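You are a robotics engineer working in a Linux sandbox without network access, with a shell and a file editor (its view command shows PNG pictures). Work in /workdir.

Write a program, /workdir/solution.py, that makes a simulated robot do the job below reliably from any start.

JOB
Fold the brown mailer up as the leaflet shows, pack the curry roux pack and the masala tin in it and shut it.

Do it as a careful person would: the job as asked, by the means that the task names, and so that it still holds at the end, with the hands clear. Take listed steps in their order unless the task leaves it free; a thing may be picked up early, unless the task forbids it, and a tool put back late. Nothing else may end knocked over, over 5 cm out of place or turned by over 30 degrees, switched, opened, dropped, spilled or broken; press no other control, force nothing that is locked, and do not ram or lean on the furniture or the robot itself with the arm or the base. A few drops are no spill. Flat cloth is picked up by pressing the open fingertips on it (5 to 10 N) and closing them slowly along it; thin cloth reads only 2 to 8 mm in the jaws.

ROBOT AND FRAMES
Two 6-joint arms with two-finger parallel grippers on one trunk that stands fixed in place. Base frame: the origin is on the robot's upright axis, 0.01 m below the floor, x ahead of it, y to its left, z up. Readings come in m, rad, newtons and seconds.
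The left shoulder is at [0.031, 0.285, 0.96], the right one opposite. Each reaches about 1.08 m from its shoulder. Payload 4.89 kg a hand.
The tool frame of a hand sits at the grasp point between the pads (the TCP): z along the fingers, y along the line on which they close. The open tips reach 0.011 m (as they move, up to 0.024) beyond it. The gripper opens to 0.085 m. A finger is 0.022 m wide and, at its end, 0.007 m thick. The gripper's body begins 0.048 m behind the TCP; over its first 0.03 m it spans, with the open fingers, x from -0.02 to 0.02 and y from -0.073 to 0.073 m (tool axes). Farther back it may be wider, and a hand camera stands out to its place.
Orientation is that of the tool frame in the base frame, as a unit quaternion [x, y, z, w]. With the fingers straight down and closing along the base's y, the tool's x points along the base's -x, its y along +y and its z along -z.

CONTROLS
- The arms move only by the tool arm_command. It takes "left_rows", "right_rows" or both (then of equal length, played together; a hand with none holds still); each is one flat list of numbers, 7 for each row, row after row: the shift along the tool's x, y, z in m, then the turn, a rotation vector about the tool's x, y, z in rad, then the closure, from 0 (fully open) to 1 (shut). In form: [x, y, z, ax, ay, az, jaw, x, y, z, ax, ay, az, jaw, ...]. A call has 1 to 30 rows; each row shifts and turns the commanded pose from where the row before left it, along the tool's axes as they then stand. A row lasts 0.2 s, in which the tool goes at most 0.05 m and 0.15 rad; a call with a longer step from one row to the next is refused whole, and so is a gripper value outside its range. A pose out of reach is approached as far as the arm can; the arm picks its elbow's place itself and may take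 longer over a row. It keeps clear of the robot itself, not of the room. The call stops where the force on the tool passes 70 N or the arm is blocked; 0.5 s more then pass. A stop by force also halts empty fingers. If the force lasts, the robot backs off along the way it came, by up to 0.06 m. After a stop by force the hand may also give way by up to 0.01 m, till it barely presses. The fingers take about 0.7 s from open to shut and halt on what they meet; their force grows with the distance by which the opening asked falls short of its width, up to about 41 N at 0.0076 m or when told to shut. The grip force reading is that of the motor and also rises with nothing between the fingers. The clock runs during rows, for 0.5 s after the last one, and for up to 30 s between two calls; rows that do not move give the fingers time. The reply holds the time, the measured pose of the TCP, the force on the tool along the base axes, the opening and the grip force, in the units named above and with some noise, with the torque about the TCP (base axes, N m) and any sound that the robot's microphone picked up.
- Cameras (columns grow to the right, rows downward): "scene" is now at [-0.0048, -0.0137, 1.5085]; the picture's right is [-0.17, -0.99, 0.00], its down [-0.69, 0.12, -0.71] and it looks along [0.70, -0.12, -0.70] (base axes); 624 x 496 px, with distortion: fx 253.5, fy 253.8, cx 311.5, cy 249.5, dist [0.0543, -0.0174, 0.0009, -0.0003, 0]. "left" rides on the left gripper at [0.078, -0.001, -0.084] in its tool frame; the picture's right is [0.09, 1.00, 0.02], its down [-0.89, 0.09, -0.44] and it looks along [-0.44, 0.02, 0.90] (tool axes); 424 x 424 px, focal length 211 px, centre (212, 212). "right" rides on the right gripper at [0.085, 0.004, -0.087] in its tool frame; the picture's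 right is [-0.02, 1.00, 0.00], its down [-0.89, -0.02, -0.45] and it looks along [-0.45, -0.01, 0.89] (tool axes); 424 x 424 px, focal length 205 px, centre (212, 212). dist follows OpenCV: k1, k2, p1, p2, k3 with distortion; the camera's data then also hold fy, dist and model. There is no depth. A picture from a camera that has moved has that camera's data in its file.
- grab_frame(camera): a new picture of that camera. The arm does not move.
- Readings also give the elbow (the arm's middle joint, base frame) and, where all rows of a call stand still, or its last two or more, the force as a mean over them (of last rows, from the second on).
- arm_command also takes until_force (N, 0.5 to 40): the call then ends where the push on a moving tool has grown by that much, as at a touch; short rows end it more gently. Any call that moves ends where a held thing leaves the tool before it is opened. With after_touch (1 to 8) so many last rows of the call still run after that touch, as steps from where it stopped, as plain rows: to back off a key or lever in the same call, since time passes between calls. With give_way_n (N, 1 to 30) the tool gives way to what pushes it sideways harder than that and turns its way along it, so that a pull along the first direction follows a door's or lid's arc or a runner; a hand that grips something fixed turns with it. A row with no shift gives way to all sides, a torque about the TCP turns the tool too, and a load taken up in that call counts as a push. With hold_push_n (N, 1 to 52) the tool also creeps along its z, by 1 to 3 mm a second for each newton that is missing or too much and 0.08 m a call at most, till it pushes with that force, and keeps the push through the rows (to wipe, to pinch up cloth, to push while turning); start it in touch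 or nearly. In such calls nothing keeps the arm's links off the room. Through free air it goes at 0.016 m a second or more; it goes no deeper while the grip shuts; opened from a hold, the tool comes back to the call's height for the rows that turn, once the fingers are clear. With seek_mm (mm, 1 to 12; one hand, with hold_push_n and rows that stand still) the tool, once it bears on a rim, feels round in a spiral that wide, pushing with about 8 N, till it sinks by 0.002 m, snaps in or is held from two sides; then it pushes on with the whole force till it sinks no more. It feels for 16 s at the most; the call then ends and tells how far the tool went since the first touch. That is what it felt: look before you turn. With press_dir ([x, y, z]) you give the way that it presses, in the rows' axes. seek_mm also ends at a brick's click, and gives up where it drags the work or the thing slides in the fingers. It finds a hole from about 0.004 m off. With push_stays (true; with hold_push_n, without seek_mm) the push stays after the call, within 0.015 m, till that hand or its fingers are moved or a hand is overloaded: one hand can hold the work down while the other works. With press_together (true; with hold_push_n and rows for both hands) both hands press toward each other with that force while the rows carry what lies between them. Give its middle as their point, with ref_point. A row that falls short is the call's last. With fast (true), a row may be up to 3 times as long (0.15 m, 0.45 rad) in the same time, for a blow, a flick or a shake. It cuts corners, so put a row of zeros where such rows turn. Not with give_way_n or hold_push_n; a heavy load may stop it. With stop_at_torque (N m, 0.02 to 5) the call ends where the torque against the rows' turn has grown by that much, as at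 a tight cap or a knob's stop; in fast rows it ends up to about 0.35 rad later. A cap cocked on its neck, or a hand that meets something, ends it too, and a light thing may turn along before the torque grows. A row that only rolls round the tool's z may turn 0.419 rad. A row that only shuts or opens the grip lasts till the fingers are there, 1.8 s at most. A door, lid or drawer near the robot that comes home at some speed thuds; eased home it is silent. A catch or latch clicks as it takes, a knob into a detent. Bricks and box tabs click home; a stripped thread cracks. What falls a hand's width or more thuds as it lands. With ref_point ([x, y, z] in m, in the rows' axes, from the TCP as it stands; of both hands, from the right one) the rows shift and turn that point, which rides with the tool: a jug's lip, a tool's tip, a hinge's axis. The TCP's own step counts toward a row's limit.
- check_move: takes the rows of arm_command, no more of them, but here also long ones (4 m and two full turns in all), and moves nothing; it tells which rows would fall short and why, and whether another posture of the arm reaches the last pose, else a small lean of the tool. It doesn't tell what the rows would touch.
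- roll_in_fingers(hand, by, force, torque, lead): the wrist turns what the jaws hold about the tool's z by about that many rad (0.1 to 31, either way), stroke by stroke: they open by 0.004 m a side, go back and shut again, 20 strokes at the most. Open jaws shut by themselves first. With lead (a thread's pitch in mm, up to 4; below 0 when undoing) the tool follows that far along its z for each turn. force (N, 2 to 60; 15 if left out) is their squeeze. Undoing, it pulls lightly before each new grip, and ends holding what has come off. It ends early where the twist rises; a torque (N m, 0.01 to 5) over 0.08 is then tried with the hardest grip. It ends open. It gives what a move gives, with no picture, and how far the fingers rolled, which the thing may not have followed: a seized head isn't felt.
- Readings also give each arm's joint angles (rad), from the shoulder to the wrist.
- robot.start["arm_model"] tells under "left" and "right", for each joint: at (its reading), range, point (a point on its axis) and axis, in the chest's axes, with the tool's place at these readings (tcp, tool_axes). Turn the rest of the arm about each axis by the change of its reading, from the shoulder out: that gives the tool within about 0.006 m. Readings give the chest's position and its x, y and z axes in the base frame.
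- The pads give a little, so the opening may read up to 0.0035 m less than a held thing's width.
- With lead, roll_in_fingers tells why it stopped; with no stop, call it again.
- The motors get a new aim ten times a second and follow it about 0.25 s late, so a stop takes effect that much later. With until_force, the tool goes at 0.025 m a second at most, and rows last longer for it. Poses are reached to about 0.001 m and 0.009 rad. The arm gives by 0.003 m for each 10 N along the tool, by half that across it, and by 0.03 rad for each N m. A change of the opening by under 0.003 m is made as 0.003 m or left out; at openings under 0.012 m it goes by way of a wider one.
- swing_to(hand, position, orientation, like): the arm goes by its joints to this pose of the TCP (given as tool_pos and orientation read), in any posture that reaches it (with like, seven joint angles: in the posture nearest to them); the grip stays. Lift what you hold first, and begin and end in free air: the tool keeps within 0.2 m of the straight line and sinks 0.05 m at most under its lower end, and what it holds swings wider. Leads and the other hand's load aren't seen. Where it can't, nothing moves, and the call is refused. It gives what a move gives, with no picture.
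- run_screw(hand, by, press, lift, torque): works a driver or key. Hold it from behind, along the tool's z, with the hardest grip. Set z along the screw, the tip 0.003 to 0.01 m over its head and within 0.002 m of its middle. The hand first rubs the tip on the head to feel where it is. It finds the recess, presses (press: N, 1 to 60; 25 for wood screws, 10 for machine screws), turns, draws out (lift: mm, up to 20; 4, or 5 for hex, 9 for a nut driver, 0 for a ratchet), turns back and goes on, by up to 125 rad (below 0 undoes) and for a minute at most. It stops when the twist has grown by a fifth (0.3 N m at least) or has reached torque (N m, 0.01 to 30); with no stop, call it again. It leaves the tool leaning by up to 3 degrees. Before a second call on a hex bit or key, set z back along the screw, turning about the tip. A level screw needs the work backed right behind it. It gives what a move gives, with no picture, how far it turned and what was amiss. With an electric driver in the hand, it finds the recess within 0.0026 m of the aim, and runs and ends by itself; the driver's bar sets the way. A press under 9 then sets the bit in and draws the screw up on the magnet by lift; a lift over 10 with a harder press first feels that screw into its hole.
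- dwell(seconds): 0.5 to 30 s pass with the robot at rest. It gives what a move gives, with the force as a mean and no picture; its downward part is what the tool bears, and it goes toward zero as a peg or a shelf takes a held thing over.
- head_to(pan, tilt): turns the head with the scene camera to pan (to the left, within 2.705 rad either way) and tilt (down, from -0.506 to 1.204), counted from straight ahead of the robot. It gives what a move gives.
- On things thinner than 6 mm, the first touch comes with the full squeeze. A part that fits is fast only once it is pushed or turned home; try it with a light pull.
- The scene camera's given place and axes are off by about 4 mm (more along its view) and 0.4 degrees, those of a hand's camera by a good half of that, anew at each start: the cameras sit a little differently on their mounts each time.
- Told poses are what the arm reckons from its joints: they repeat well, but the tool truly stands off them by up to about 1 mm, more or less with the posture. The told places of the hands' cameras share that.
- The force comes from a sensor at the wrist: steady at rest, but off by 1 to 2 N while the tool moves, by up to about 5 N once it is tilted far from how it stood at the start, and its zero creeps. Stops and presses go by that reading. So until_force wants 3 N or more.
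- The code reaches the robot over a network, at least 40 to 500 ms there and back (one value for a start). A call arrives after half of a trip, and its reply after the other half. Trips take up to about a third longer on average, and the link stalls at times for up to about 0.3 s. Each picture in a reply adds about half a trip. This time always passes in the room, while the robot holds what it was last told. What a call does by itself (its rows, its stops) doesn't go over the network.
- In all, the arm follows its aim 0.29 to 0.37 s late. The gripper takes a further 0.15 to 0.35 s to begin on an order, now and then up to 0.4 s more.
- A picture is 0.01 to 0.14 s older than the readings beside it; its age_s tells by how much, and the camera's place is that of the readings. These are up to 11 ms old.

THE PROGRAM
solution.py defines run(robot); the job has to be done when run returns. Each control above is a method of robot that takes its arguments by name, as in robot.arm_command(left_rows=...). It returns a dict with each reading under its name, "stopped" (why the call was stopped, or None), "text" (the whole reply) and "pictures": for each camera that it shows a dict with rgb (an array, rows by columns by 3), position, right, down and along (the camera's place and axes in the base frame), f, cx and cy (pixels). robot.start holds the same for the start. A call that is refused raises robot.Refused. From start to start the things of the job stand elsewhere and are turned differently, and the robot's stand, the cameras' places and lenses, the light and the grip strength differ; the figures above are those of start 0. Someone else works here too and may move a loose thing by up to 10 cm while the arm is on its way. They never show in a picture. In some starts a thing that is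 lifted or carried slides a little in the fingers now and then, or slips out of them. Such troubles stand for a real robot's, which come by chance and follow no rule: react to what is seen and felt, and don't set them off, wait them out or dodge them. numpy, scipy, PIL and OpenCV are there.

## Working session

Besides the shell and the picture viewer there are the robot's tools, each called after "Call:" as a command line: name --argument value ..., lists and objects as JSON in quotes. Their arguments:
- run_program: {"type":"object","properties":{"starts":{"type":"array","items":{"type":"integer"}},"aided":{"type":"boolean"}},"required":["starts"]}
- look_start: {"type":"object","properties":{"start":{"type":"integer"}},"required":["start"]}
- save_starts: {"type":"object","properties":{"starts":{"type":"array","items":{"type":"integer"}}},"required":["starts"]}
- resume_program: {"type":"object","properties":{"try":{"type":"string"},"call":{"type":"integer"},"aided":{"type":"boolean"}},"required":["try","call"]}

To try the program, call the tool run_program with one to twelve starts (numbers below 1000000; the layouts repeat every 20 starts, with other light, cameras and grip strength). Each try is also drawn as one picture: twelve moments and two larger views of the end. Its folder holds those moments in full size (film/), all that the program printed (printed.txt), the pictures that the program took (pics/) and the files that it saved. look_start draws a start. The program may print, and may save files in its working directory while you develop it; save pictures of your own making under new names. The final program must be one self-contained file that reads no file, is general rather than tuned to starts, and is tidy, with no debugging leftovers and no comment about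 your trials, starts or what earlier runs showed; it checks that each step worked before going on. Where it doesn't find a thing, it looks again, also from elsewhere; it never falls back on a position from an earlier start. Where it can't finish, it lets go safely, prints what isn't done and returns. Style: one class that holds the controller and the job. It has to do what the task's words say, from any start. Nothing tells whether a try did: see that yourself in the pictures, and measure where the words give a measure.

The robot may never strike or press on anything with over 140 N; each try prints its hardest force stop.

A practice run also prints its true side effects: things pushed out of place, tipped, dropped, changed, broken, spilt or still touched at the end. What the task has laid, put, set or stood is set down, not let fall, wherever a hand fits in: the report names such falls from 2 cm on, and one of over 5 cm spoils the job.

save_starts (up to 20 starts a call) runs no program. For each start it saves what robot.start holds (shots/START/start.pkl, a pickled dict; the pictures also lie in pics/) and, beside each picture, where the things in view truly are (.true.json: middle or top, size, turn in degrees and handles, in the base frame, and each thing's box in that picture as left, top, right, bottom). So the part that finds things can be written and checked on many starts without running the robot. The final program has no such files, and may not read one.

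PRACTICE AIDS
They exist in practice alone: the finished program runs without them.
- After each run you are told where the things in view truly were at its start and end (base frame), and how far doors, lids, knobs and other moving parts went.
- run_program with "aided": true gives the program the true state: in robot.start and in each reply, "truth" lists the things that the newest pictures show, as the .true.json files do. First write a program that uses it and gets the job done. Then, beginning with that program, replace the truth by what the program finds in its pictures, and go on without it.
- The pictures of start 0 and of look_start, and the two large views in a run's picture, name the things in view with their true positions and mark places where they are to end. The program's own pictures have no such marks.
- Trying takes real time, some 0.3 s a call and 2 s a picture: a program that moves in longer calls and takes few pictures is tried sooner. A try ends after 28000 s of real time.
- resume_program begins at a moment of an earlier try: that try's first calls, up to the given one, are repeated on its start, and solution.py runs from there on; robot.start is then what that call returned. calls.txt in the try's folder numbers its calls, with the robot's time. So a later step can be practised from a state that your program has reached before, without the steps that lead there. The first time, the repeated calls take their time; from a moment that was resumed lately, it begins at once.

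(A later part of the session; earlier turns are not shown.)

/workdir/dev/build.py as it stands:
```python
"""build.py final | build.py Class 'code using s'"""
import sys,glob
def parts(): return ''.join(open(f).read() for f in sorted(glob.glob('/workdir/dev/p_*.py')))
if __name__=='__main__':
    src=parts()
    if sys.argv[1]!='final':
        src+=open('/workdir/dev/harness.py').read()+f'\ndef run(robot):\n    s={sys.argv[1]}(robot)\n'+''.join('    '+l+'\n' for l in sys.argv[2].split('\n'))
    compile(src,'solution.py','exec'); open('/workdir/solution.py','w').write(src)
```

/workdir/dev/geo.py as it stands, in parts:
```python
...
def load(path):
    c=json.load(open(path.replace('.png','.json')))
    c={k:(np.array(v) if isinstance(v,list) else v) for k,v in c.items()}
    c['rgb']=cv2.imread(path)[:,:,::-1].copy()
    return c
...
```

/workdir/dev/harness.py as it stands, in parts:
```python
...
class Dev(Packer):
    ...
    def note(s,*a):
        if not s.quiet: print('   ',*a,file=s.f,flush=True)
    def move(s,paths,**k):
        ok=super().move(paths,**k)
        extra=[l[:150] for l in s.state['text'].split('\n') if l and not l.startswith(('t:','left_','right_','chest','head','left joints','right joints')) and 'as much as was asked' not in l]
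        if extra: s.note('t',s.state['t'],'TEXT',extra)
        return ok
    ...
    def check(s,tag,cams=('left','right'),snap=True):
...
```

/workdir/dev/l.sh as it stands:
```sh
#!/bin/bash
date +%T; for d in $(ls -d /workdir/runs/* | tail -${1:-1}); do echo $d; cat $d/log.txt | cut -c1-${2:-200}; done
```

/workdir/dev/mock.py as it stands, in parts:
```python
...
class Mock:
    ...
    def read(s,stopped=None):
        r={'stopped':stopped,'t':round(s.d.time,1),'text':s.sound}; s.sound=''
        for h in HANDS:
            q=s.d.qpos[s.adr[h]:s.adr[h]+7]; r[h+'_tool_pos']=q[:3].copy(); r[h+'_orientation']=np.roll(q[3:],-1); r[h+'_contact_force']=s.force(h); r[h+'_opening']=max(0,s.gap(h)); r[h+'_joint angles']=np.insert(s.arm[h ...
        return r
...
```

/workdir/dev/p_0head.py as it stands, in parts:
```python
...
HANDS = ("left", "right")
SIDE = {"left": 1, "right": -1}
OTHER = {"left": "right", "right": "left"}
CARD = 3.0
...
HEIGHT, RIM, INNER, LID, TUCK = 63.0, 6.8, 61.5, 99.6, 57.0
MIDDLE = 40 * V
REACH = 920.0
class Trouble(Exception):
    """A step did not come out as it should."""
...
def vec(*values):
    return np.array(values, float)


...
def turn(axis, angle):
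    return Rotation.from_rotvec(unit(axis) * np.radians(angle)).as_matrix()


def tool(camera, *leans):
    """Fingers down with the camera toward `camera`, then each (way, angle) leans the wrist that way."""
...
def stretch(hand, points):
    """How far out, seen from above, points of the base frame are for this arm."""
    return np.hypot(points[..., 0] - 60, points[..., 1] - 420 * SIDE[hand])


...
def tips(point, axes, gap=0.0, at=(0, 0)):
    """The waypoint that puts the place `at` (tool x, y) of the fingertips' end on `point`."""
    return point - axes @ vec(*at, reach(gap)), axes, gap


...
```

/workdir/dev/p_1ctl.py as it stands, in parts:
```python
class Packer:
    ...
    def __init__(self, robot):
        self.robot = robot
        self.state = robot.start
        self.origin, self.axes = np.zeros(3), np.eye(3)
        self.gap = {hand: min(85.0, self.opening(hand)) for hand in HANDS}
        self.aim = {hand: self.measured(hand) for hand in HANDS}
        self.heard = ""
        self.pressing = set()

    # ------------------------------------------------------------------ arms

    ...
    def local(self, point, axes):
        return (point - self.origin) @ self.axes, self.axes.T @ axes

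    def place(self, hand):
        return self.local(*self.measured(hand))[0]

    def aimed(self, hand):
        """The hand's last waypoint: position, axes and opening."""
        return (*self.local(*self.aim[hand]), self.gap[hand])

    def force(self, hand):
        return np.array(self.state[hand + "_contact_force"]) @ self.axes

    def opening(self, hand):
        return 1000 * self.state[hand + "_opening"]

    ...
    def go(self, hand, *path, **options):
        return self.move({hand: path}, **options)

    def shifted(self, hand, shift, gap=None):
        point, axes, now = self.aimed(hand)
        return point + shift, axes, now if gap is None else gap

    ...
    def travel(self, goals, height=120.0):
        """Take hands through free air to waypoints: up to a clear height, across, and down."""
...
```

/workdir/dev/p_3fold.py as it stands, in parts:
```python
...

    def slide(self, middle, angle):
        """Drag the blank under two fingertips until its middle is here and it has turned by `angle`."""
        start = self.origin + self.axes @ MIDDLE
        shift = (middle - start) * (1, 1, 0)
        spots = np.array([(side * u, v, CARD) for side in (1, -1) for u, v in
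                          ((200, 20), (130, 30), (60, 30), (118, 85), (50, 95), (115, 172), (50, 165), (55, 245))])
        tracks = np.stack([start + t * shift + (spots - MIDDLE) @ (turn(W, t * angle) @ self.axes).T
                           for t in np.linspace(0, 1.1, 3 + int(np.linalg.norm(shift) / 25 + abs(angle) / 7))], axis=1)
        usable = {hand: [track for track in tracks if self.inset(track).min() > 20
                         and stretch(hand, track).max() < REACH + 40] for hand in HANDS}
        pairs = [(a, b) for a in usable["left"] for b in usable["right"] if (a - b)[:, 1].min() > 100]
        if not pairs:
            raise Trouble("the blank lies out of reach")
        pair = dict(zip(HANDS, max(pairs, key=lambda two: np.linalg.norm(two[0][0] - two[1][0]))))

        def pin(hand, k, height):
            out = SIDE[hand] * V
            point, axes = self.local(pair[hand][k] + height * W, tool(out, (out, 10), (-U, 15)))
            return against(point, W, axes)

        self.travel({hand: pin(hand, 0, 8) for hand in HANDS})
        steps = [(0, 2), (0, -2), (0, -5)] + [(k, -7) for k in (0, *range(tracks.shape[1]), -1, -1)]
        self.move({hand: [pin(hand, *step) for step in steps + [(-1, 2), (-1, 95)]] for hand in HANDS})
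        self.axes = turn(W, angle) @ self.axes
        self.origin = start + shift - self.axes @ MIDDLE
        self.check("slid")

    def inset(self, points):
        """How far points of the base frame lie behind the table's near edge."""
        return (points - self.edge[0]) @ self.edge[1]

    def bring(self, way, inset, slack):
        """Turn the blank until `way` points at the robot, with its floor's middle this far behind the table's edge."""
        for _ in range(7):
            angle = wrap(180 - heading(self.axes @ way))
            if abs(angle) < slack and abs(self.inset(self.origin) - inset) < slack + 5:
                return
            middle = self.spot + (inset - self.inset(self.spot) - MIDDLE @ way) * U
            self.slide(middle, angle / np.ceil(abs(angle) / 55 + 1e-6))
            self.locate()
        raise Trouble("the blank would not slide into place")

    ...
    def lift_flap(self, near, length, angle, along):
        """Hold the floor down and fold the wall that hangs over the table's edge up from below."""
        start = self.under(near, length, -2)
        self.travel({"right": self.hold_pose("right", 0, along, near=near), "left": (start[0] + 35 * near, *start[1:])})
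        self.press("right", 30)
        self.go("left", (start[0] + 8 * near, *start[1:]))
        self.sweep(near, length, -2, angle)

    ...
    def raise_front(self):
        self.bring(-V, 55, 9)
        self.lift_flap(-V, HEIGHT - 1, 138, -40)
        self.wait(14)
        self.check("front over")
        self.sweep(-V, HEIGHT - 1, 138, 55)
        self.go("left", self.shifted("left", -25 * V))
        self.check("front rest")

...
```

```bash
cd /workdir && dev/l.sh; cat dev/mock.py dev/sim.py
```

```text
12:19:43
/workdir/runs/012_start6
    frame [781.  -68.1 735. ] 96.6605619996569
    astray {'left': array([ 0.9, -0.4, -1. ])}
[12.0] 1 slid:  | [-12.4  -2.3   1. ] yaw -12 tilt 0 Fl [-0.2  0.4 -0.2] Fr [0.8 0.6 1.3] gaps 0.0 0.0
    t 18.3 TEXT ['stops so far: 1, the hardest at 70 N', 'stopped in row 12 (right hand): the force on the tool passed its limit at 70 N (the readings are from after the stop); the commanded pose is n
[18.3] 2 slid:  | [-24.5  10.6   1. ] yaw -31 tilt 0 Fl [0.3 1.7 3.3] Fr [-0.6 -0.6  4.5] gaps 0.0 0.0
    t 21.8 TEXT ['stops so far: 1, the hardest at 70 N']
    astray {'left': array([-0.6, -1.8, -0.9])}
    t 22.8 TEXT ['stops so far: 1, the hardest at 70 N']
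    t 27.4 TEXT ['stops so far: 1, the hardest at 70 N']
[27.4] 3 slid:  | [-16.5  17.3   1. ] yaw -19 tilt 0 Fl [-0.4  0.5  0.6] Fr [ 1.5 -1.1  1.4] gaps 0.0 0.0
    t 30.6 TEXT ['stops so far: 1, the hardest at 70 N']
    astray {'left': array([ 0.1, -1. ,  0.3])}
    t 31.6 TEXT ['stops so far: 1, the hardest at 70 N']
    t 34.7 TEXT ['stops so far: 2, the hardest at 70 N', 'stopped in row 13 (right hand): the force on the tool passed its limit at 70 N (the readings are from after the stop); the commanded pose is n
[34.7] 4 slid:  | [-32.8  -7.4   1. ] yaw -29 tilt 0 Fl [0.1 0.6 0.8] Fr [2.  0.3 3.6] gaps 0.0 0.0
    t 38.1 TEXT ['stops so far: 2, the hardest at 70 N']
    astray {'left': array([-0.2,  2.6, -1. ]), 'right': array([-0.8,  0.6, -1.4])}
    t 39.1 TEXT ['stops so far: 2, the hardest at 70 N']
    t 43.8 TEXT ['stops so far: 2, the hardest at 70 N']
[43.8] 5 slid:  | [-18.5  -7.2   1. ] yaw -6 tilt 0 Fl [0.2 0.2 0.3] Fr [ 0.3 -1.6  1.9] gaps 0.0 0.0
    t 46.8 TEXT ['stops so far: 2, the hardest at 70 N']
    astray {'left': array([-0.9,  0.5,  0.6])}
    t 47.8 TEXT ['stops so far: 2, the hardest at 70 N']
    t 52.6 TEXT ['stops so far: 2, the hardest at 70 N']
[52.6] 6 slid:  | [-14.5  -1.3   1. ] yaw -7 tilt 0 Fl [ 0.1 -0.3  0.1] Fr [-0.5 -1.7  0.8] gaps 0.0 0.0
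    t 57.2 TEXT ['stops so far: 2, the hardest at 70 N']
    astray {'left': array([1. , 0.3, 0.1])}
    t 58.2 TEXT ['stops so far: 2, the hardest at 70 N']
    t 60.9 TEXT ['stops so far: 2, the hardest at 70 N']
    t 62.0 TEXT ['stops so far: 2, the hardest at 70 N']
    t 67.8 TEXT ['stops so far: 2, the hardest at 70 N']
[82.5] 7 front over: F=133 | [-0.9  2.9  1. ] yaw -1 tilt 0 Fl [ 1.2 -2.1  2.5] Fr [ 0.5 -3.4 29.1] gaps 0.0 0.0
    t 87.6 TEXT ['stops so far: 2, the hardest at 70 N']
    t 88.6 TEXT ['stops so far: 2, the hardest at 70 N']
[88.6] 8 front rest: F=79 | [-0.9  2.9  1. ] yaw -1 tilt 0 Fl [0.4 0.7 0.3] Fr [ 0.7 -3.  29.3] gaps 0.0 0.0
    t 90.6 TEXT ['stops so far: 2, the hardest at 70 N']
    t 95.8 TEXT ['stops so far: 2, the hardest at 70 N']
    astray {'left': array([ 0.5, -0.4,  1.5])}
    t 96.8 TEXT ['stops so far: 2, the hardest at 70 N']
    t 101.4 TEXT ['stops so far: 2, the hardest at 70 N']
[101.4] 9 slid:  | [ 3.4 48.3  1. ] yaw 14 tilt 0 Fl [0.1 0.2 0.2] Fr [ 0.5 -0.2  0.7] gaps 0.0 0.0
    t 104.6 TEXT ['stops so far: 2, the hardest at 70 N']
    t 109.6 TEXT ['stops so far: 2, the hardest at 70 N']
[109.6] 10 slid:  | [ 9.6 23.4  1. ] yaw 9 tilt 0 Fl [0.1 0.2 0.5] Fr [1.4 0.9 0.4] gaps 0.0 0.0
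    t 113.2 TEXT ['stops so far: 2, the hardest at 70 N']
    t 118.3 TEXT ['stops so far: 2, the hardest at 70 N']
[118.3] 11 slid: F=77 | [23.8 -0.3  1. ] yaw 21 tilt 0 Fl [-0.2  0.5  0.3] Fr [1.2 1.1 1.6] gaps 0.0 0.0
    t 121.1 TEXT ['stops so far: 2, the hardest at 70 N']
    astray {'right': array([0.3, 0.7, 0.9])}
    t 122.1 TEXT ['stops so far: 2, the hardest at 70 N']
    t 126.5 TEXT ['stops so far: 2, the hardest at 70 N']
[126.5] 12 slid:  | [ 9.5 -0.2  1. ] yaw 11 tilt 0 Fl [-0.1  0.4  0.2] Fr [0.8 0.4 1.1] gaps 0.0 0.0
    t 129.9 TEXT ['stops so far: 2, the hardest at 70 N']
    t 134.6 TEXT ['stops so far: 2, the hardest at 70 N']
[134.6] 13 slid:  | [ 26.5 -28.7   1. ] yaw 37 tilt 0 Fl [-0.3 -0.1  0.1] Fr [0.4 1.3 1.7] gaps 0.0 0.0
    t 137.8 TEXT ['stops so far: 2, the hardest at 70 N']
    t 142.4 TEXT ['stops so far: 2, the hardest at 70 N']
[142.4] 14 slid:  | [ 22.5 -51.7   1. ] yaw 26 tilt 0 Fl [-0.5 -0.1  0.4] Fr [-0.3  0.8  2.5] gaps 0.0 0.0
    t 145.6 TEXT ['stops so far: 2, the hardest at 70 N']
    t 150.2 TEXT ['stops so far: 2, the hardest at 70 N']
[150.2] 15 slid:  | [ 11.5 -52.7   1. ] yaw 16 tilt 0 Fl [-0.3  0.1  0.6] Fr [0.7 1.1 1.3] gaps 0.0 0.0
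"""Rough rehearsal model of my own (geometry measured from pictures)."""
import numpy as np, mujoco, cv2, pickle, collections
from scipy.spatial.transform import Rotation as Rot
HANDS=('left','right')
def mir(p,s): return [(s*a,b) for a,b in p]
def rect(a,b,c,d): return [(a,c),(b,c),(b,d),(a,d)]
PAN={'base':(None,None,None,rect(-93.2,93.2,-51.6,51.6),0)}
PAN['front wall']=('base',(0,-51.6),(-1,0),rect(-89.9,89.9,-114,-51.6),180)
PAN['back wall']=('base',(0,51.6),(1,0),rect(-89.9,89.9,51.6,114.6),180)
PAN['lid']=('back wall',(0,114.6),(1,0),rect(-82,82,114.6,214.2),164)
PAN['tuck flap']=('lid',(0,214.2),(1,0),[(-79,214.2),(79,214.2),(79,252),(73,265),(60,271),(-60,271),(-73,265),(-79,252)],158)
for n,s in(('left',-1),('right',1)):
    for w,t in(('front',-1),('back',1)):
        PAN[f'{n} {w} ear']=(w+' wall',(s*89.9,t*83.8),(0,-s),[(s*a,t*b) for a,b in[(89.9,55),(133,55),(137,59),(137,97),(112,111),(89.9,112.6)]],58)
    PAN[n+' outer wall']=('base',(s*93.2,0),(0,-s),mir(rect(93.2,156.2,-53.1,53.1),s),103)
    PAN[n+' wall top']=(n+' outer wall',(s*156.2,0),(0,-s),mir(rect(156.2,163,-49,49),s),98)
    PAN[n+' inner wall']=(n+' wall top',(s*163,0),(0,-s),mir([(163,-49),(224.2,-46),(224.2,46),(163,49)],s),98)
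    PAN[n+' lid wing']=('lid',(s*82,163),(0,-s),mir([(82,117),(92,118),(105,124),(120,138),(137,160),(137,189),(82,208)],s),91)
def rest_of(t): return np.sign(t)*np.interp(abs(t),[0,10,15,56,90,130,180],[0,0,2,26,46,68,95])
def yield_of(t): return np.interp(abs(t),[0,10,20,45,75,180],[0,.2,.29,.28,.17,.17])/180
def xml(c,yaw,mu,edge):
    f=lambda *a:' '.join(f'{x/1000:.5f}' for x in a)
    meshes=[]
    def mesh(n,pts): meshes.append(f'<mesh name="{n}" vertex="{f(*np.ravel(pts))}"/>'); return f'type="mesh" mesh="{n}"'
    def body(n):
        par,piv,ax,poly,L=PAN[n]
        s=f'<body name="{n}" '+(f'pos="{c[0]} {c[1]} {c[2]+.0015}" euler="0 0 {yaw}"><freejoint/>' if not par else f'><joint name="{n}" pos="{f(*piv,0)}" axis="{ax[0]} {ax[1]} 0" damping="0.004" armature="0.00005" stiffness="1" range="-90 178"/>')
        s+=f'<geom name="{n}" {mesh(n,[(a,b,z) for a,b in poly for z in(-1.5,1.5)])} density="170" friction="0.4" rgba=".75 .57 .36 1"/>'
        if 'inner' in n: s+=f'<site name="{n}" pos="{f(np.sign(piv[0])*225.8,0,0)}"/>'
        if not par: s+='<site name="left" pos="-.0864 0 0"/><site name="right" pos=".0864 0 0"/>'
        return s+''.join(body(k) for k in PAN if PAN[k][0]==n)+'</body>'
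    def grip(h,bit):
        cc=f'contype="{bit}" conaffinity="{7-bit}" friction="{mu}" rgba=".3 .3 .33 1"'
        s=f'<body name="{h}" gravcomp="1"><inertial pos="0 0 0" mass="1" diaginertia=".005 .005 .005"/>'+''.join(f'<joint name="{h}{i}" type="slide" axis="{a}" stiffness="3000" damping="110"/>' for i,a in enumerate(('1 0 0','0 1 0','0 0 1')))
        s+=f'<joint name="{h}r" type="ball" stiffness="60" damping="1.1"/><geom name="{h} body" type="cylinder" fromto="0 0 -.09 0 0 -.185" size=".0385" {cc}/><geom name="{h} wrist" type="cylinder" fromto="0 0 -.185 0 0 -.3" size=".048" {cc}/>'
        s+=f'<geom name="{h} palm" {mesh(h+"palm",[(a*x,b*y,z) for x,y,z in((20,30,-60),(21,42,-78),(32,42,-95)) for a in(1,-1) for b in(1,-1)])} {cc}/>'
        s+=f'<geom name="{h} camera" type="box" pos=".087 0 -.094" euler="0 -26 0" size=".021 .021 .012" {cc}/><geom name="{h} bracket" type="capsule" fromto=".085 0 -.105 .035 0 -.14" size=".007" {cc}/>'
        for g in(1,-1):
            n=f'{h} {"+" if g>0 else "-"}'; I='<inertial pos="0 0 0" mass=".02" diaginertia=".0005 .0005 .0005"/>'
            s+=f'<body pos="{f(0,g*13.2,-77.5)}" gravcomp="1">{I}<joint name="{n}a" axis="{g} 0 0" damping=".2" armature=".005"/><geom name="{n}link" {mesh(n+"l",[(x,g*(y+e*4.6),z-e*3.9) for x in(-18,18) for y,z in((0,0),(40,48)) for e in(1,-1)])} {cc}/>'
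            s+=f'<body pos="{f(0,g*37,44)}" gravcomp="1">{I}<joint name="{n}b" axis="{-g} 0 0" armature=".005"/><geom name="{n}pad" {mesh(n+"p",[(x,g*y,z) for x in(-11,11) for y,z in((-7.7,7),(-7.7,44.2),(-1.4,44.2),(1.5,25),(3,7))])} {cc}/>'
            s+=f'<geom name="{n}follower" {mesh(n+"f",[(x,g*y,z) for x in(-13,13) for y,z in((-6,-3),(-7,7),(6,8),(23,-2),(22,-11))])} {cc}/></body></body>'
            s+=f'<body pos="{f(0,g*30.6,-83.5)}" gravcomp="1">{I}<joint name="{n}c" axis="{g} 0 0" armature=".001"/><geom name="{n}coupler" {mesh(n+"c",[(x,g*y,z) for x in(-13,13) for y,z in((26,-8),(36,-9),(43,46),(32,47))])} {cc}/></body>'
        return s+'</body>'
    w=body('base')+grip('left',2)+grip('right',4)
    eq=''.join(f'<joint joint1="{h} {k}" joint2="{h} +a" solref=".004 1" solimp=".99 .999 .001"/>' for h in HANDS for k in('+b','+c','-a','-b','-c'))
    eq+=''.join(f'<connect name="{h}" site1="{h}" site2="{h} inner wall" active="false" solref=".01 1"/>' for h in HANDS)
    act=''.join(f'<position joint="{h} +a" kp="70" forcerange="-4.6 4.6"/>' for h in HANDS)
    return f'<mujoco><option timestep=".002" integrator="implicitfast" cone="elliptic" impratio="100"><flag multiccd="enable"/></option><default><geom solref=".005 1" solimp=".98 .998 .0005"/></default><asset>{"".join(meshes)}</asset><worldbody><geom name="table" type="box" pos="{edge+.35} 0 {c[2]-.01}" size=".35 .7 .01" friction=".4" rgba=".5 .55 .58 1"/>{w}</worldbody><equality>{eq}</equality><actuator>{act}</actuator></mujoco>'
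class Arm:
    def __init__(s,m):
        i=[0,1,3,4,5,6]; s.q0=np.array(m['at'])[i]; s.q=s.q0.copy(); s.P=np.array(m['point'])[i]+[0,0,.96]; s.X=np.array(m['axis'])[i]; s.lim=np.array(m['range'])[i]
        s.t=np.array(m['tcp'])+[0,0,.96]; s.T=np.array(m['tool_axes']).T
    def fk(s,q):
        R=np.eye(3); t=np.zeros(3); P=[];X=[]
        for p,x,r in zip(s.P,s.X,Rot.from_rotvec(s.X*(q-s.q0)[:,None]).as_matrix()):
            P.append(R@p+t); X.append(R@x); t=t+R@(p-r@p); R=R@r
        return R@s.t+t,R@s.T,np.array(P),np.array(X)
    def ik(s,p,R):
        for _ in range(12):
            t,T,P,X=s.fk(s.q); e=np.r_[p-t,.3*Rot.from_matrix(R@T.T).as_rotvec()]
            if np.linalg.norm(e)<3e-4: break
            J=np.r_[np.cross(X,t-P).T,.3*X.T]; s.q=np.clip(s.q+np.clip(np.linalg.solve(J.T@J+1e-4*np.eye(6),J.T@e),-.2,.2),s.lim[:,0],s.lim[:,1])
        z=T[:,2]; w3=t-z*.242
        s.pts=np.r_[[t-z*d for d in(.11,.15,.2,.24,.27)],np.linspace(w3,P[4]+(P[4]-w3)*.3,5),np.linspace(P[4],P[3],4)]
        return np.linalg.norm(e)
class Mock:
    class Refused(Exception): pass
    def __init__(s,c=(.80,0,.741),yaw=90,mu=1.1,stiff=1.,keep=1.,verbose=True,edge=None):
        s.edge=edge or c[0]-.115; s.m=mujoco.MjModel.from_xml_string(xml(c,yaw,mu,s.edge)); s.d=mujoco.MjData(s.m); s.z=c[2]; s.stiff=stiff; s.keep=keep; s.verbose=verbose
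        st=pickle.load(open('/workdir/shots/7/start.pkl','rb')); s.arm={h:Arm(st['arm_model'][h]) for h in HANDS}
        s.aim={h:[np.array(st[h+'_tool_pos']),Rot.from_quat(st[h+'_orientation']),0.] for h in HANDS}; s.jaw={h:0. for h in HANDS}
        s.adr={h:s.m.joint(h+'0').qposadr[0] for h in HANDS}; s.names=[n for n in PAN if n!='base']
        s.j=np.array([s.m.joint(n).id for n in s.names]); s.qa=s.m.jnt_qposadr[s.j]; s.L=np.array([PAN[n][4] for n in s.names]); s.top=np.full(16,10.); s.set=np.zeros(16); s.dt=.02
        s.stay=set(); s.touch=collections.defaultdict(float); s.warn={}; s.shots=[]; s.sound=''
        for h in HANDS: s.put(h,*s.aim[h][:2]); s.d.qpos[s.adr[h]:s.adr[h]+7]=s.m.qpos_spring[s.adr[h]:s.adr[h]+7]
        s.gn=[s.m.geom(i).name for i in range(s.m.ngeom)]; s.own={h:s.m.body_rootid==s.m.body(h).id for h in HANDS}
        mujoco.mj_forward(s.m,s.d); s.tick(); s.start=s.read(); s.start['arm_model']=st['arm_model']
    def put(s,h,p,R): s.m.qpos_spring[s.adr[h]:s.adr[h]+7]=np.r_[p,np.roll(R.as_quat(),1)]
    def force(s,h):
        mujoco.mj_rnePostConstraint(s.m,s.d); return s.d.cfrc_ext[s.own[h],3:].sum(0)
    def tick(s):
        s.top=np.maximum(s.top,np.degrees(s.d.qpos[s.qa])); s.set=r=np.maximum(rest_of(s.top)*s.keep,s.set+np.maximum(0,.6*s.keep*np.degrees(s.d.qpos[s.qa])-s.set)*s.dt/6)
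        s.m.qpos_spring[s.qa]=np.radians(r); s.m.jnt_stiffness[s.j]=s.stiff*yield_of(s.top)*s.L/np.radians(s.top-rest_of(s.top))
        for i,h in enumerate(HANDS):
            s.jaw[h]+=np.clip(s.aim[h][2]-s.jaw[h],-.028,.028); g=85*(1-s.jaw[h])-(5 if s.jaw[h]>.995 and s.gap(h)>.001 else 0)
            s.d.ctrl[i]=np.arcsin(37/57.5)-np.arcsin((37-(85-g)/2)/57.5)
            e=s.m.equality(h).id
            if not s.d.eq_active[e] and np.linalg.norm(s.d.site(h).xpos-s.d.site(h+' inner wall').xpos)<.002: s.d.eq_active[e]=1; s.sound='click'; s.warn[h+' CLICK']=1
        mujoco.mj_step(s.m,s.d,10)
    def note(s):
        f=np.zeros(6); now=collections.defaultdict(float)
        for i,(a,b) in enumerate(s.d.contact.geom):
            a,b=sorted((a,b))
            if a==0 and s.gn[b] in PAN: continue
            mujoco.mj_contactForce(s.m,s.d,i,f); now[s.gn[b]+'|'+s.gn[a]]+=f[0]
        for k,v in now.items(): s.touch[k]=max(s.touch[k],v)
    def gap(s,h): return (85-2*(37-57.5*np.sin(np.arcsin(37/57.5)-s.d.joint(h+' +a').qpos[0])))/1000
    def read(s,stopped=None):
        r={'stopped':stopped,'t':round(s.d.time,1),'text':s.sound}; s.sound=''
        for h in HANDS:
            q=s.d.qpos[s.adr[h]:s.adr[h]+7]; r[h+'_tool_pos']=q[:3].copy(); r[h+'_orientation']=np.roll(q[3:],-1); r[h+'_contact_force']=s.force(h); r[h+'_opening']=max(0,s.gap(h)); r[h+'_joint angles']=np.insert(s.arm[h].q,2,0)
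        return r
    def arm_command(s,left_rows=None,right_rows=None,until_force=None,hold_push_n=None,push_stays=False,press_dir=(0,0,1)):
        rows={h:np.reshape(r,(-1,7)) for h,r in(('left',left_rows),('right',right_rows)) if r is not None}; F0={h:s.force(h) for h in rows}; stop=None
        s.stay-=set(rows)
        for k in range(len(next(iter(rows.values())))):
            a0={h:list(s.aim[h]) for h in rows}; n=10
            for h in rows:
                r=rows[h][k]; assert np.linalg.norm(r[:3])<=.0501 and (np.linalg.norm(r[3:6])<=.1501 or np.linalg.norm(r[3:5])<1e-6)
                if until_force: n=max(n,int(np.linalg.norm(r[:3])/.025/.02))
                if not r[:6].any(): n=max(n,int(abs(r[6]-s.jaw[h])/.028)+2)
            for i in range(1,n+1):
                for h in rows:
                    r=rows[h][k]
                    if hold_push_n:
                        d=a0[h][1].apply(press_dir); a0[h][0]=a0[h][0]+d*np.clip((hold_push_n+s.force(h)@d)*.0015,-.025,.025)*.02
                    s.aim[h]=[a0[h][0]+a0[h][1].apply(r[:3])*i/n,a0[h][1]*Rot.from_rotvec(r[3:6]*i/n),r[6]]; s.put(h,*s.aim[h][:2])
                s.tick()
                if until_force and any(np.linalg.norm(s.force(h)-F0[h])>until_force for h in rows): stop='force'; break
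            s.note()
            for h in HANDS:
                if h in rows or not hasattr(s.arm[h],'pts'):
                    e=s.arm[h].ik(s.aim[h][0],s.aim[h][1].as_matrix())
                    if e>.001: s.warn[h+' UNREACHED']=max(s.warn.get(h+' UNREACHED',0),round(e*1000)); s.warn[h+' q']=s.arm[h].q.round(2).tolist()
                    lo=round((s.arm[h].pts[:,2].min()-s.z)*1000)
                    if lo<70: s.warn[h+' LOW']=min(s.warn.get(h+' LOW',99),lo)
            dist=round(1000*np.linalg.norm(s.arm['left'].pts[:,None]-s.arm['right'].pts,axis=2).min()); s.warn['arms']=min(s.warn.get('arms',999),dist)
            if stop: break
        if stop:
            for h in rows: s.aim[h][0]=s.d.qpos[s.adr[h]:s.adr[h]+3].copy(); s.put(h,*s.aim[h][:2])
        if push_stays: s.stay|=set(rows)
        for _ in range(12): s.tick()
        s.note(); return s.read(stop)
    def preset(s,tops):
        for n,t in tops.items():
            i=s.names.index(n); s.top[i]=t; s.set[i]=.595*t*s.keep; s.d.qpos[s.qa[i]]=np.radians(s.set[i])
        for _ in range(20): s.tick()
    def dwell(s,seconds):
        s.dt=seconds/25
        for _ in range(25): s.tick()
        s.dt=.02; return s.read()
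    def grab_frame(s,camera):
        b=s.d.body('base'); R=b.xmat.reshape(3,3)
        T=[{'name':'brown mailer','centre':b.xpos.tolist(),'yaw':np.degrees(np.arctan2(R[1,0],R[0,0])),'tilt':round(np.degrees(np.arccos(min(1,R[2,2])))),'foot_top_z':[s.z,0]}]
        T+=[{'name':'brown mailer '+n,'centre':s.d.geom(n).xpos.tolist(),'pivot':s.d.xanchor[j].tolist(),'now':np.degrees(s.d.qpos[a])} for n,j,a in zip(s.names,s.j,s.qa)]
        return {'truth':T,'pictures':{}}
    def report(s):
        sh=lambda k:k.replace('left ','l').replace('right ','r').replace('front ','F').replace('back ','B').replace(' wall','')
        t=' '.join(f'{sh(k)}:{v:.0f}' for k,v in sorted(s.touch.items()) if v>.3)+f' {s.warn}'; s.touch.clear(); s.warn={}; return t
    def snap(s,tag='',az=-150,el=30,size=(400,300),span=.55):
        c=s.d.body('base').xpos+[0,0,.07]; a,e=np.radians([az,el]); n=np.array([np.cos(a)*np.cos(e),np.sin(a)*np.cos(e),np.sin(e)]); r=np.array([-np.sin(a),np.cos(a),0]); u=np.cross(n,r)
        from scipy.spatial import ConvexHull
        w,h=size; k=w/span; X,Y=np.meshgrid(np.arange(w),np.arange(h)); Z=np.full((h,w),-1e9); g=np.zeros((h,w),int); im=np.full((h,w,3),150,np.uint8); M=np.c_[r,-u,n]
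        for i in range(1,s.m.ngeom):
            t=s.m.geom_type[i]; z=s.m.geom_size[i]
            if t==7: j=s.m.geom_dataid[i]; P=s.m.mesh_vert[s.m.mesh_vertadr[j]:][:s.m.mesh_vertnum[j]]
            elif t==6: P=np.array([(a,b,e) for a in(1,-1) for b in(1,-1) for e in(1,-1)])*z
            else: P=np.array([(z[0]*np.cos(a),z[0]*np.sin(a),e*z[1]) for a in np.arange(12)*np.pi/6 for e in(1,-1)])
            P=(P@s.d.geom_xmat[i].reshape(3,3).T+s.d.geom_xpos[i]-c)@M*k+[w/2,h/2,0]; H=ConvexHull(P)
            for f,q in zip(H.simplices,H.equations):
                if q[2]<.02: continue
                m=np.zeros((h,w),np.uint8); cv2.fillConvexPoly(m,np.round(P[f,:2]*16).astype(np.int32),1,8,4); yy,xx=np.nonzero(m)
                d=np.clip(-(q[0]*xx+q[1]*yy+q[3])/q[2],P[f,2].min(),P[f,2].max()); ok=d>Z[yy,xx]; yy,xx=yy[ok],xx[ok]; Z[yy,xx]=d[ok]; g[yy,xx]=i
                im[yy,xx]=(s.m.geom_rgba[i,2::-1]*(.7+.55*abs(M@q[:3]@[-.45,-.3,.84]))*255).clip(0,255)
        im[(g!=np.roll(g,1,0))|(g!=np.roll(g,1,1))]//=2; cv2.putText(im,tag,(3,14),0,.45,(0,255,255)); s.shots.append(im)
    def save(s,cols=4):
        if s.shots:
            ims=s.shots+[0*s.shots[0]]*(-len(s.shots)%cols); cv2.imwrite('/workdir/pics/m.png',np.vstack([np.hstack(ims[k:k+cols]) for k in range(0,len(ims),cols)]))
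if __name__=='__main__':
    import time
    r=Mock(); t=time.time(); print(r.arm_command(left_rows=[-.005,-.012,.006,0,0,0,1]*30,right_rows=[-.003,.003,.006,0,0,0,0]*30)); print(time.time()-t,r.report()); r.snap(); r.snap(az=180,el=5); r.save(2)
"""sim.py from_state to_state 'code' : rehearse in the mock"""
import sys,pickle,os; sys.path.insert(0,'/workdir/dev')
import build; from mock import Mock
exec(compile(build.parts()+open('/workdir/dev/harness.py').read(),'parts','exec'))
os.makedirs('/workdir/states',exist_ok=True)
r=eval(f'Mock({sys.argv[1][1:]})') if sys.argv[1][0]=='-' else pickle.load(open(f'/workdir/states/{sys.argv[1]}.pkl','rb'))
r.start.update(r.read()); r.shots=[]; s=Aided(r); s.locate(); s.edge=(1000*r.edge*U,U); s.spot=s.edge[0]
for h in HANDS: s.aim[h]=(r.aim[h][0]*1000,r.aim[h][1].as_matrix()); s.gap[h]=85*(1-r.aim[h][2])
s.pressing=set(r.stay)
try: exec(sys.argv[3])
finally: r.save()
if sys.argv[2]!='-': r.shots=[]; pickle.dump(r,open(f'/workdir/states/{sys.argv[2]}.pkl','wb'))
```

View /workdir/runs/012_start6/film.png

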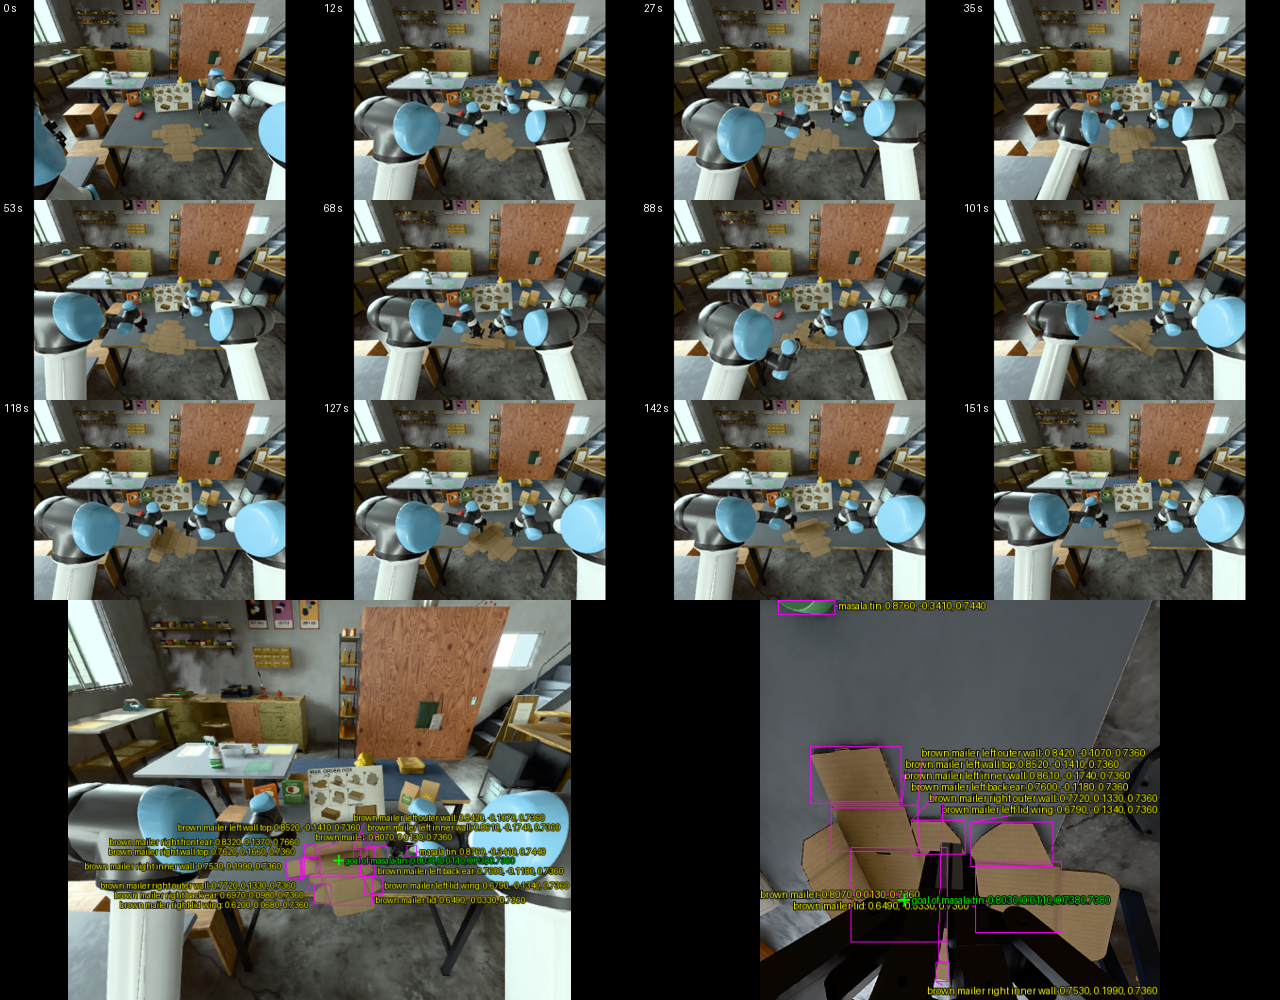

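```bash
cd /workdir && cat runs/012_start6/calls.txt | cut -c1-260 | head -80; ls runs/012_start6
```

```text
1 0.1 s grab_frame
2 0.3 s grab_frame
3 5.8 s arm_command
4 6.8 s arm_command
5 12.0 s arm_command
6 12.1 s grab_frame
7 12.3 s grab_frame
8 15.4 s arm_command
9 18.3 s arm_command
10 18.5 s grab_frame
11 18.7 s grab_frame
12 21.8 s arm_command
13 22.8 s arm_command
14 27.4 s arm_command
15 27.5 s grab_frame
16 27.7 s grab_frame
17 30.6 s arm_command
18 31.6 s arm_command
19 34.7 s arm_command
20 34.9 s grab_frame
21 35.0 s grab_frame
22 38.1 s arm_command
23 39.1 s arm_command
24 43.8 s arm_command
25 43.9 s grab_frame
26 44.1 s grab_frame
27 46.8 s arm_command
28 47.8 s arm_command
29 52.6 s arm_command
30 52.7 s grab_frame
31 52.9 s grab_frame
32 57.2 s arm_command
33 58.2 s arm_command
34 60.9 s arm_command
35 62.0 s arm_command
36 67.8 s arm_command
37 82.5 s dwell
38 82.6 s grab_frame
39 82.8 s grab_frame
40 87.6 s arm_command
41 88.6 s arm_command
42 88.7 s grab_frame
43 88.9 s grab_frame
44 90.6 s arm_command
45 95.8 s arm_command
46 96.8 s arm_command
47 101.4 s arm_command
48 101.5 s grab_frame
49 101.7 s grab_frame
50 104.6 s arm_command
51 109.6 s arm_command
52 109.8 s grab_frame
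53 110.0 s grab_frame
54 113.2 s arm_command
55 118.3 s arm_command
56 118.4 s grab_frame
57 118.6 s grab_frame
58 121.1 s arm_command
59 122.1 s arm_command
60 126.5 s arm_command
61 126.7 s grab_frame
62 126.8 s grab_frame
63 129.9 s arm_command
64 134.6 s arm_command
65 134.7 s grab_frame
66 134.9 s grab_frame
67 137.8 s arm_command
68 142.4 s arm_command
69 142.5 s grab_frame
70 142.7 s grab_frame
71 145.6 s arm_command
72 150.2 s arm_command
73 150.3 s grab_frame
74 150.6 s grab_frame
calls.txt
chk_001.pkl
chk_002.pkl
chk_003.pkl
chk_004.pkl
chk_005.pkl
chk_006.pkl
chk_007.pkl
chk_008.pkl
chk_009.pkl
chk_010.pkl
chk_011.pkl
chk_012.pkl
chk_013.pkl
chk_014.pkl
chk_015.pkl
film
film.png
log.txt
pics
printed.txt
solution.py
```

```bash
cd /workdir && python3 -c "
import pickle,numpy as np
np.set_printoptions(precision=3,suppress=True)
for k in (2,4):
    d=pickle.load(open(f'runs/012_start6/chk_{k:03d}.pkl','rb')); print(d['state']['text']); print(d['origin'])
"
```

```text
t: 18.3
left_tool_pos: [0.6689, 0.036, 0.7633]
left_orientation: [0.709, 0.688, 0.035, 0.155]
left_contact_force: [-0.4, -1.7, 3.3]
left_wrist_torque: [0.08, 0.07, 0.02]
left_opening: 0.0
left_finger_force: 22.4
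left_joint angles: [0.351, 0.756, 0.0, 1.716, 2.782, 1.501, -1.237]
left_elbow: [0.3309, 0.313, 1.2699]
right_tool_pos: [0.7779, -0.1682, 0.7604]
right_orientation: [0.708, -0.69, 0.03, -0.147]
right_contact_force: [0.6, 0.6, 4.5]
right_wrist_torque: [-0.06, -0.14, -0.02]
right_opening: 0.0
right_finger_force: 0.0
right_joint angles: [0.115, 0.824, 0.0, 1.557, 2.651, 1.433, -1.463]
right_elbow: [0.3691, -0.377, 1.2489]
left joints allow a turn about the tool's z of: [1.745, -4.189]
right joints allow a turn about the tool's z of: [4.538, -1.571]
chest position: [-0.0001, -0.0, 0.9601]
chest axes: [[1.0, -0.0001, 0.0003], [0.0001, 1.0, 0.0], [-0.0003, 0.0, 1.0]]
head pan, tilt: [0.033, 0.567]
stops so far: 1, the hardest at 70 N
stopped in row 12 (right hand): the force on the tool passed its limit at 70 N (the readings are from after the stop); the commanded pose is now the measured one
[727.338  41.41  735.   ]
t: 34.7
left_tool_pos: [0.8363, 0.0593, 0.7636]
left_orientation: [0.708, 0.688, 0.033, 0.159]
left_contact_force: [0.3, -0.5, 0.8]
left_wrist_torque: [0.07, 0.06, 0.02]
left_opening: 0.0
left_finger_force: 22.6
left_joint angles: [0.246, 0.991, 0.0, 1.206, 2.505, 1.461, -1.335]
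left_elbow: [0.403, 0.3268, 1.1932]
right_tool_pos: [0.8474, -0.1767, 0.7608]
right_orientation: [0.705, -0.694, 0.031, -0.144]
right_contact_force: [-1.3, -1.5, 3.6]
right_wrist_torque: [-0.01, -0.07, -0.01]
right_opening: 0.0
right_finger_force: 0.1
right_joint angles: [0.096, 0.937, 0.0, 1.311, 2.508, 1.435, -1.473]
right_elbow: [0.3999, -0.38, 1.2119]
left joints allow a turn about the tool's z of: [1.571, -4.363]
right joints allow a turn about the tool's z of: [4.538, -1.571]
chest position: [-0.0001, 0.0001, 0.9601]
chest axes: [[1.0, 0.0005, 0.0002], [-0.0005, 1.0, 0.0001], [-0.0002, -0.0001, 1.0]]
head pan, tilt: [0.033, 0.567]
stops so far: 2, the hardest at 70 N
stopped in row 13 (right hand): the force on the tool passed its limit at 70 N (the readings are from after the stop); the commanded pose is now the measured one
[699.146  32.619 735.   ]
```

```bash
cd /workdir && python3 - <<'E'
import re
src=open('dev/p_3fold.py').read()
a=src.index('    def slide(');b=src.index('    def inset(')
new='''    def slide(self, middle, angle):
        """Drag the blank under the open fingertips until its middle is here and it has turned by `angle`."""
        start = self.origin + self.axes @ MIDDLE
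        shift = (middle - start) * (1, 1, 0)
        shares = np.linspace(0, 1, 3 + int(max(np.linalg.norm(shift) / 10, abs(angle) / 6)))
        spots = sorted((vec(u, v, CARD) for u in (0, 35, -35, 70, -70) for v in (40, 20, 90, 150, -50) if v > 0 or self.flat),
                       key=lambda spot: np.linalg.norm(spot - MIDDLE))
        camera = max(U, -U, key=lambda way: -(turn(W, angle / 2) @ self.axes @ way)[0])
        for spot in spots:
            track = np.array([start + t * shift + turn(W, t * angle) @ self.axes @ (spot - MIDDLE) for t in shares])
            hand = min(HANDS, key=lambda hand: stretch(hand, track).max())
            if stretch(hand, track).max() < REACH - 10 and self.inset(track).min() > 65:
                break
        else:
            raise Trouble("the blank lies out of reach")
        self.note("slide", hand, spot, shift, angle)
        self.travel({hand: tips(spot + 5 * W, tool(camera), 85), OTHER[hand]: self.parked(OTHER[hand])})
        self.go(hand, *[self.aimed(hand)] * 6, hold_push_n=12, push_stays=True)
        self.note("press", self.force(hand), self.place(hand), self.opening(hand))
        level = (self.place(hand) - spot) * W
        self.go(hand, *[(self.local(point, np.eye(3))[0] + level, turn(W, t * angle) @ tool(camera), 85)
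                        for point, t in zip(track, shares)], hold_push_n=12, push_stays=True)
        self.note("slid", self.force(hand), self.place(hand), self.opening(hand))
        self.pressing.add(hand)
        self.travel({hand: self.shifted(hand, 120 * W)})
        self.axes = turn(W, angle) @ self.axes
        self.origin = start + shift - self.axes @ MIDDLE
        self.check("slid", (hand,))

    def parked(self, hand):
        return (*self.local(vec(600, 380 * SIDE[hand], self.origin[2] + 220), tool(-U)), self.gap[hand])

'''
src=src[:a]+new+src[b:]
src=src.replace("self.slide(middle, angle / np.ceil(abs(angle) / 55 + 1e-6))","self.slide(middle, angle)")
src=src.replace('''        self.lift_flap(-V, HEIGHT - 1, 138, -40)
''','''        self.lift_flap(-V, HEIGHT - 1, 138, -40)
        self.flat = False
''')
open('dev/p_3fold.py','w').write(src)
s=open('dev/p_1ctl.py').read().replace("        self.pressing = set()\n","        self.pressing = set()\n        self.flat = True\n"); open('dev/p_1ctl.py','w').write(s)
h=open('dev/harness.py').read().replace("'left joints','right joints'))","'left joints','right joints','stops so far'))").replace("l[:150]","l[:110]"); open('dev/harness.py','w').write(h)
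E
python3 dev/sim.py '-c=(.781,-.068,.735),yaw=97,edge=.63' - 's.bring(-V,55,9); s.bring(V,125,4)'
python3 dev/build.py Aided 's.setup(); s.raise_front(); s.raise_back(); s.fold_ears("left"); s.fold_ears("right"); s.check("ears",("left","right","scene")); s.roll_side("right"); s.roll_side("left"); s.check("box",("left","right","scene"))'
```

```text
    slide right [ 0. 40.  3.] [-16.3  72.9  -0. ] 173.0000699367141
    press [-0.   0.  11.8] [-0.  40.  13.7] 85.03681101034988
    slid [ 0.2 -0.5 10.6] [74.1 47.1 13.5] 85.39727947826646
[14.3] slid:  | [-38.6  50.9   1.5] yaw -89 tilt 0 Fl [0. 0. 0.] Fr [0. 0. 0.] gaps 85.0 85.0
        r+pad|base:21 r-pad|Bwall:17 r-pad|base:12 {'arms': 400}
    slide right [ 0. 40.  3.] [-11.3   1.4  -0. ] 89.3592303235701
    press [-0.   0.  11.8] [ 0.  40.  13.6] 85.06738812993034
    slid [-0.1 -0.1 10.9] [11.2 38.5 13.6] 85.4044949819874
[25.7] slid:  | [-33.8  16.    1.6] yaw -50 tilt 0 Fl [0. 0. 0.] Fr [0. 0. 0.] gaps 85.0 85.0
        r+pad|base:17 r-pad|Bwall:15 {'arms': 400}
    slide left [ 0. 40.  3.] [-1.8 -3.2 -0. ] 49.839244916429635
    press [ 0.   0.  11.8] [ 0.  40.  13.7] 85.03670962970789
    slid [-0.  -0.3 11.9] [ 3.4 41.2 13.5] 85.36094521293377
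[35.9] slid:  | [-19.8   4.6   1.5] yaw -28 tilt 0 Fl [0. 0. 0.] Fr [0. 0. 0.] gaps 85.0 85.0
        l+pad|base:12 l-pad|Bwall:18 {'arms': 382}
    slide left [ 0. 40.  3.] [ 0.1 -1.2 -0. ] 27.78762817522457
    press [ 0.  -0.  11.8] [-0.  40.  13.7] 85.03156968651427
    slid [ 0.  -0.2 13.9] [ 1.  40.5 13.4] 85.57630312718516
[43.9] slid:  | [-11.3   1.3   1.5] yaw -15 tilt 0 Fl [0. 0. 0.] Fr [0. 0. 0.] gaps 85.0 85.0
        l+pad|base:7 l-pad|Bwall:11 {'arms': 400}
    slide left [ 0. 40.  3.] [ 0.1 -0.8 -0. ] 15.138331396433358
    press [-0.   0.  11.8] [-0.  40.  13.7] 85.03024155925921
    slid [-0.1 -0.2 10.7] [ 0.7 40.3 13.5] 85.35421681883334
[51.1] slid:  | [-6.5  0.3  1.5] yaw -9 tilt 0 Fl [0. 0. 0.] Fr [0. 0. 0.] gaps 85.0 85.0
        l+pad|base:16 l-pad|Bwall:6 {'arms': 400}
    slide left [ 0. 40.  3.] [-9.9 -0.3 -0. ] -171.13848225654692
    press [ 0.   0.  11.9] [-0.  40.  13.7] 85.03152566521642
    slid [ 0.2  0.4 11.9] [ 1.9 30.4 13.5] 85.41824364885645
[63.7] slid:  | [39.  37.4  1.5] yaw 90 tilt 0 Fl [0. 0. 0.] Fr [0. 0. 0.] gaps 85.0 85.0
        l+pad|base:14 l-pad|Bwall:13 l-pad|base:14 {'arms': 397}
    slide right [ 0. 40.  3.] [-2.3  1.  -0. ] -89.5421450222338
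    press [ 0.   0.  11.8] [-0.  40.  13.7] 85.03203385234366
    slid [-0.1  0.2 11.5] [ 2.2 39.1 13.5] 85.41336883070433
[75.1] slid:  | [30.  13.7  1.5] yaw 50 tilt 0 Fl [0. 0. 0.] Fr [0. 0. 0.] gaps 85.0 85.0
        r+pad|base:11 r-pad|Bwall:17 {'arms': 380}
    slide right [ 0. 40.  3.] [-0.8  0.8 -0. ] -50.28245963775811
    press [-0.   0.  11.8] [-0.  40.  13.7] 85.03195842292513
    slid [-0.2  0.1 15.1] [ 1.1 39.9 13.5] 85.48646808971118
[84.5] slid:  | [18.3  4.5  1.5] yaw 28 tilt 0 Fl [0. 0. 0.] Fr [0. 0. 0.] gaps 85.0 85.0
        r+pad|base:15 r-pad|Bwall:16 {'arms': 397}
    slide right [ 0. 40.  3.] [-0.3  0.7 -0. ] -28.3531448981135
    press [-0.   0.  11.8] [-0.  40.  13.7] 85.03218674720537
    slid [-0.2  0.1 12.4] [ 0.7 39.9 13.5] 85.3957005775497
[92.5] slid:  | [9.1 1.1 1.5] yaw 15 tilt 0 Fl [0. 0. 0.] Fr [0. 0. 0.] gaps 85.0 85.0
        r+pad|base:16 r-pad|Bwall:9 {'arms': 397}
    slide right [ 0. 40.  3.] [-0.1  1.  -0. ] -14.595472800658513
    press [-0.   0.  11.8] [-0.  40.  13.6] 85.06295760262557
    slid [-0.1  0.  10.4] [ 1.  39.9 13.5] 85.40893405196258
[99.5] slid:  | [5.3 0.4 1.5] yaw 8 tilt 0 Fl [0. 0. 0.] Fr [0. 0. 0.] gaps 85.0 85.0
        r+pad|base:14 r-pad|Bwall:8 {'arms': 397}
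    slide right [ 0. 40.  3.] [-0.1  0.5 -0. ] -8.327137961141489
    press [-0.  -0.  11.8] [ 0.  40.  13.7] 85.04523821298744
    slid [-0.2  0.1 11.3] [ 0.4 40.  13.5] 85.39997049930764
[106.3] slid:  | [3.2 0.2 1.5] yaw 5 tilt 0 Fl [0. 0. 0.] Fr [0. 0. 0.] gaps 85.0 85.0
        r+pad|base:8 r-pad|Bwall:6 {'arms': 397}
    slide right [ 0. 40.  3.] [-0.   0.3 -0. ] -4.97446081040755
    press [ 0.  -0.  11.8] [ 0.  40.  13.7] 85.05139712973804
    slid [-0.3  0.  12.1] [ 0.2 40.  13.5] 85.3849932799502
[112.9] slid:  | [1.9 0.  1.5] yaw 3 tilt 0 Fl [0. 0. 0.] Fr [0. 0. 0.] gaps 85.0 85.0
        r+pad|base:13 r-pad|Bwall:7 {'arms': 397}Traceback (most recent call last):
  File "/workdir/dev/sim.py", line 10, in <module>
    try: exec(sys.argv[3])
         ~~~~^^^^^^^^^^^^^
  File "<string>", line 1, in <module>
  File "parts", line 246, in bring
Trouble: the blank would not slide into place
```

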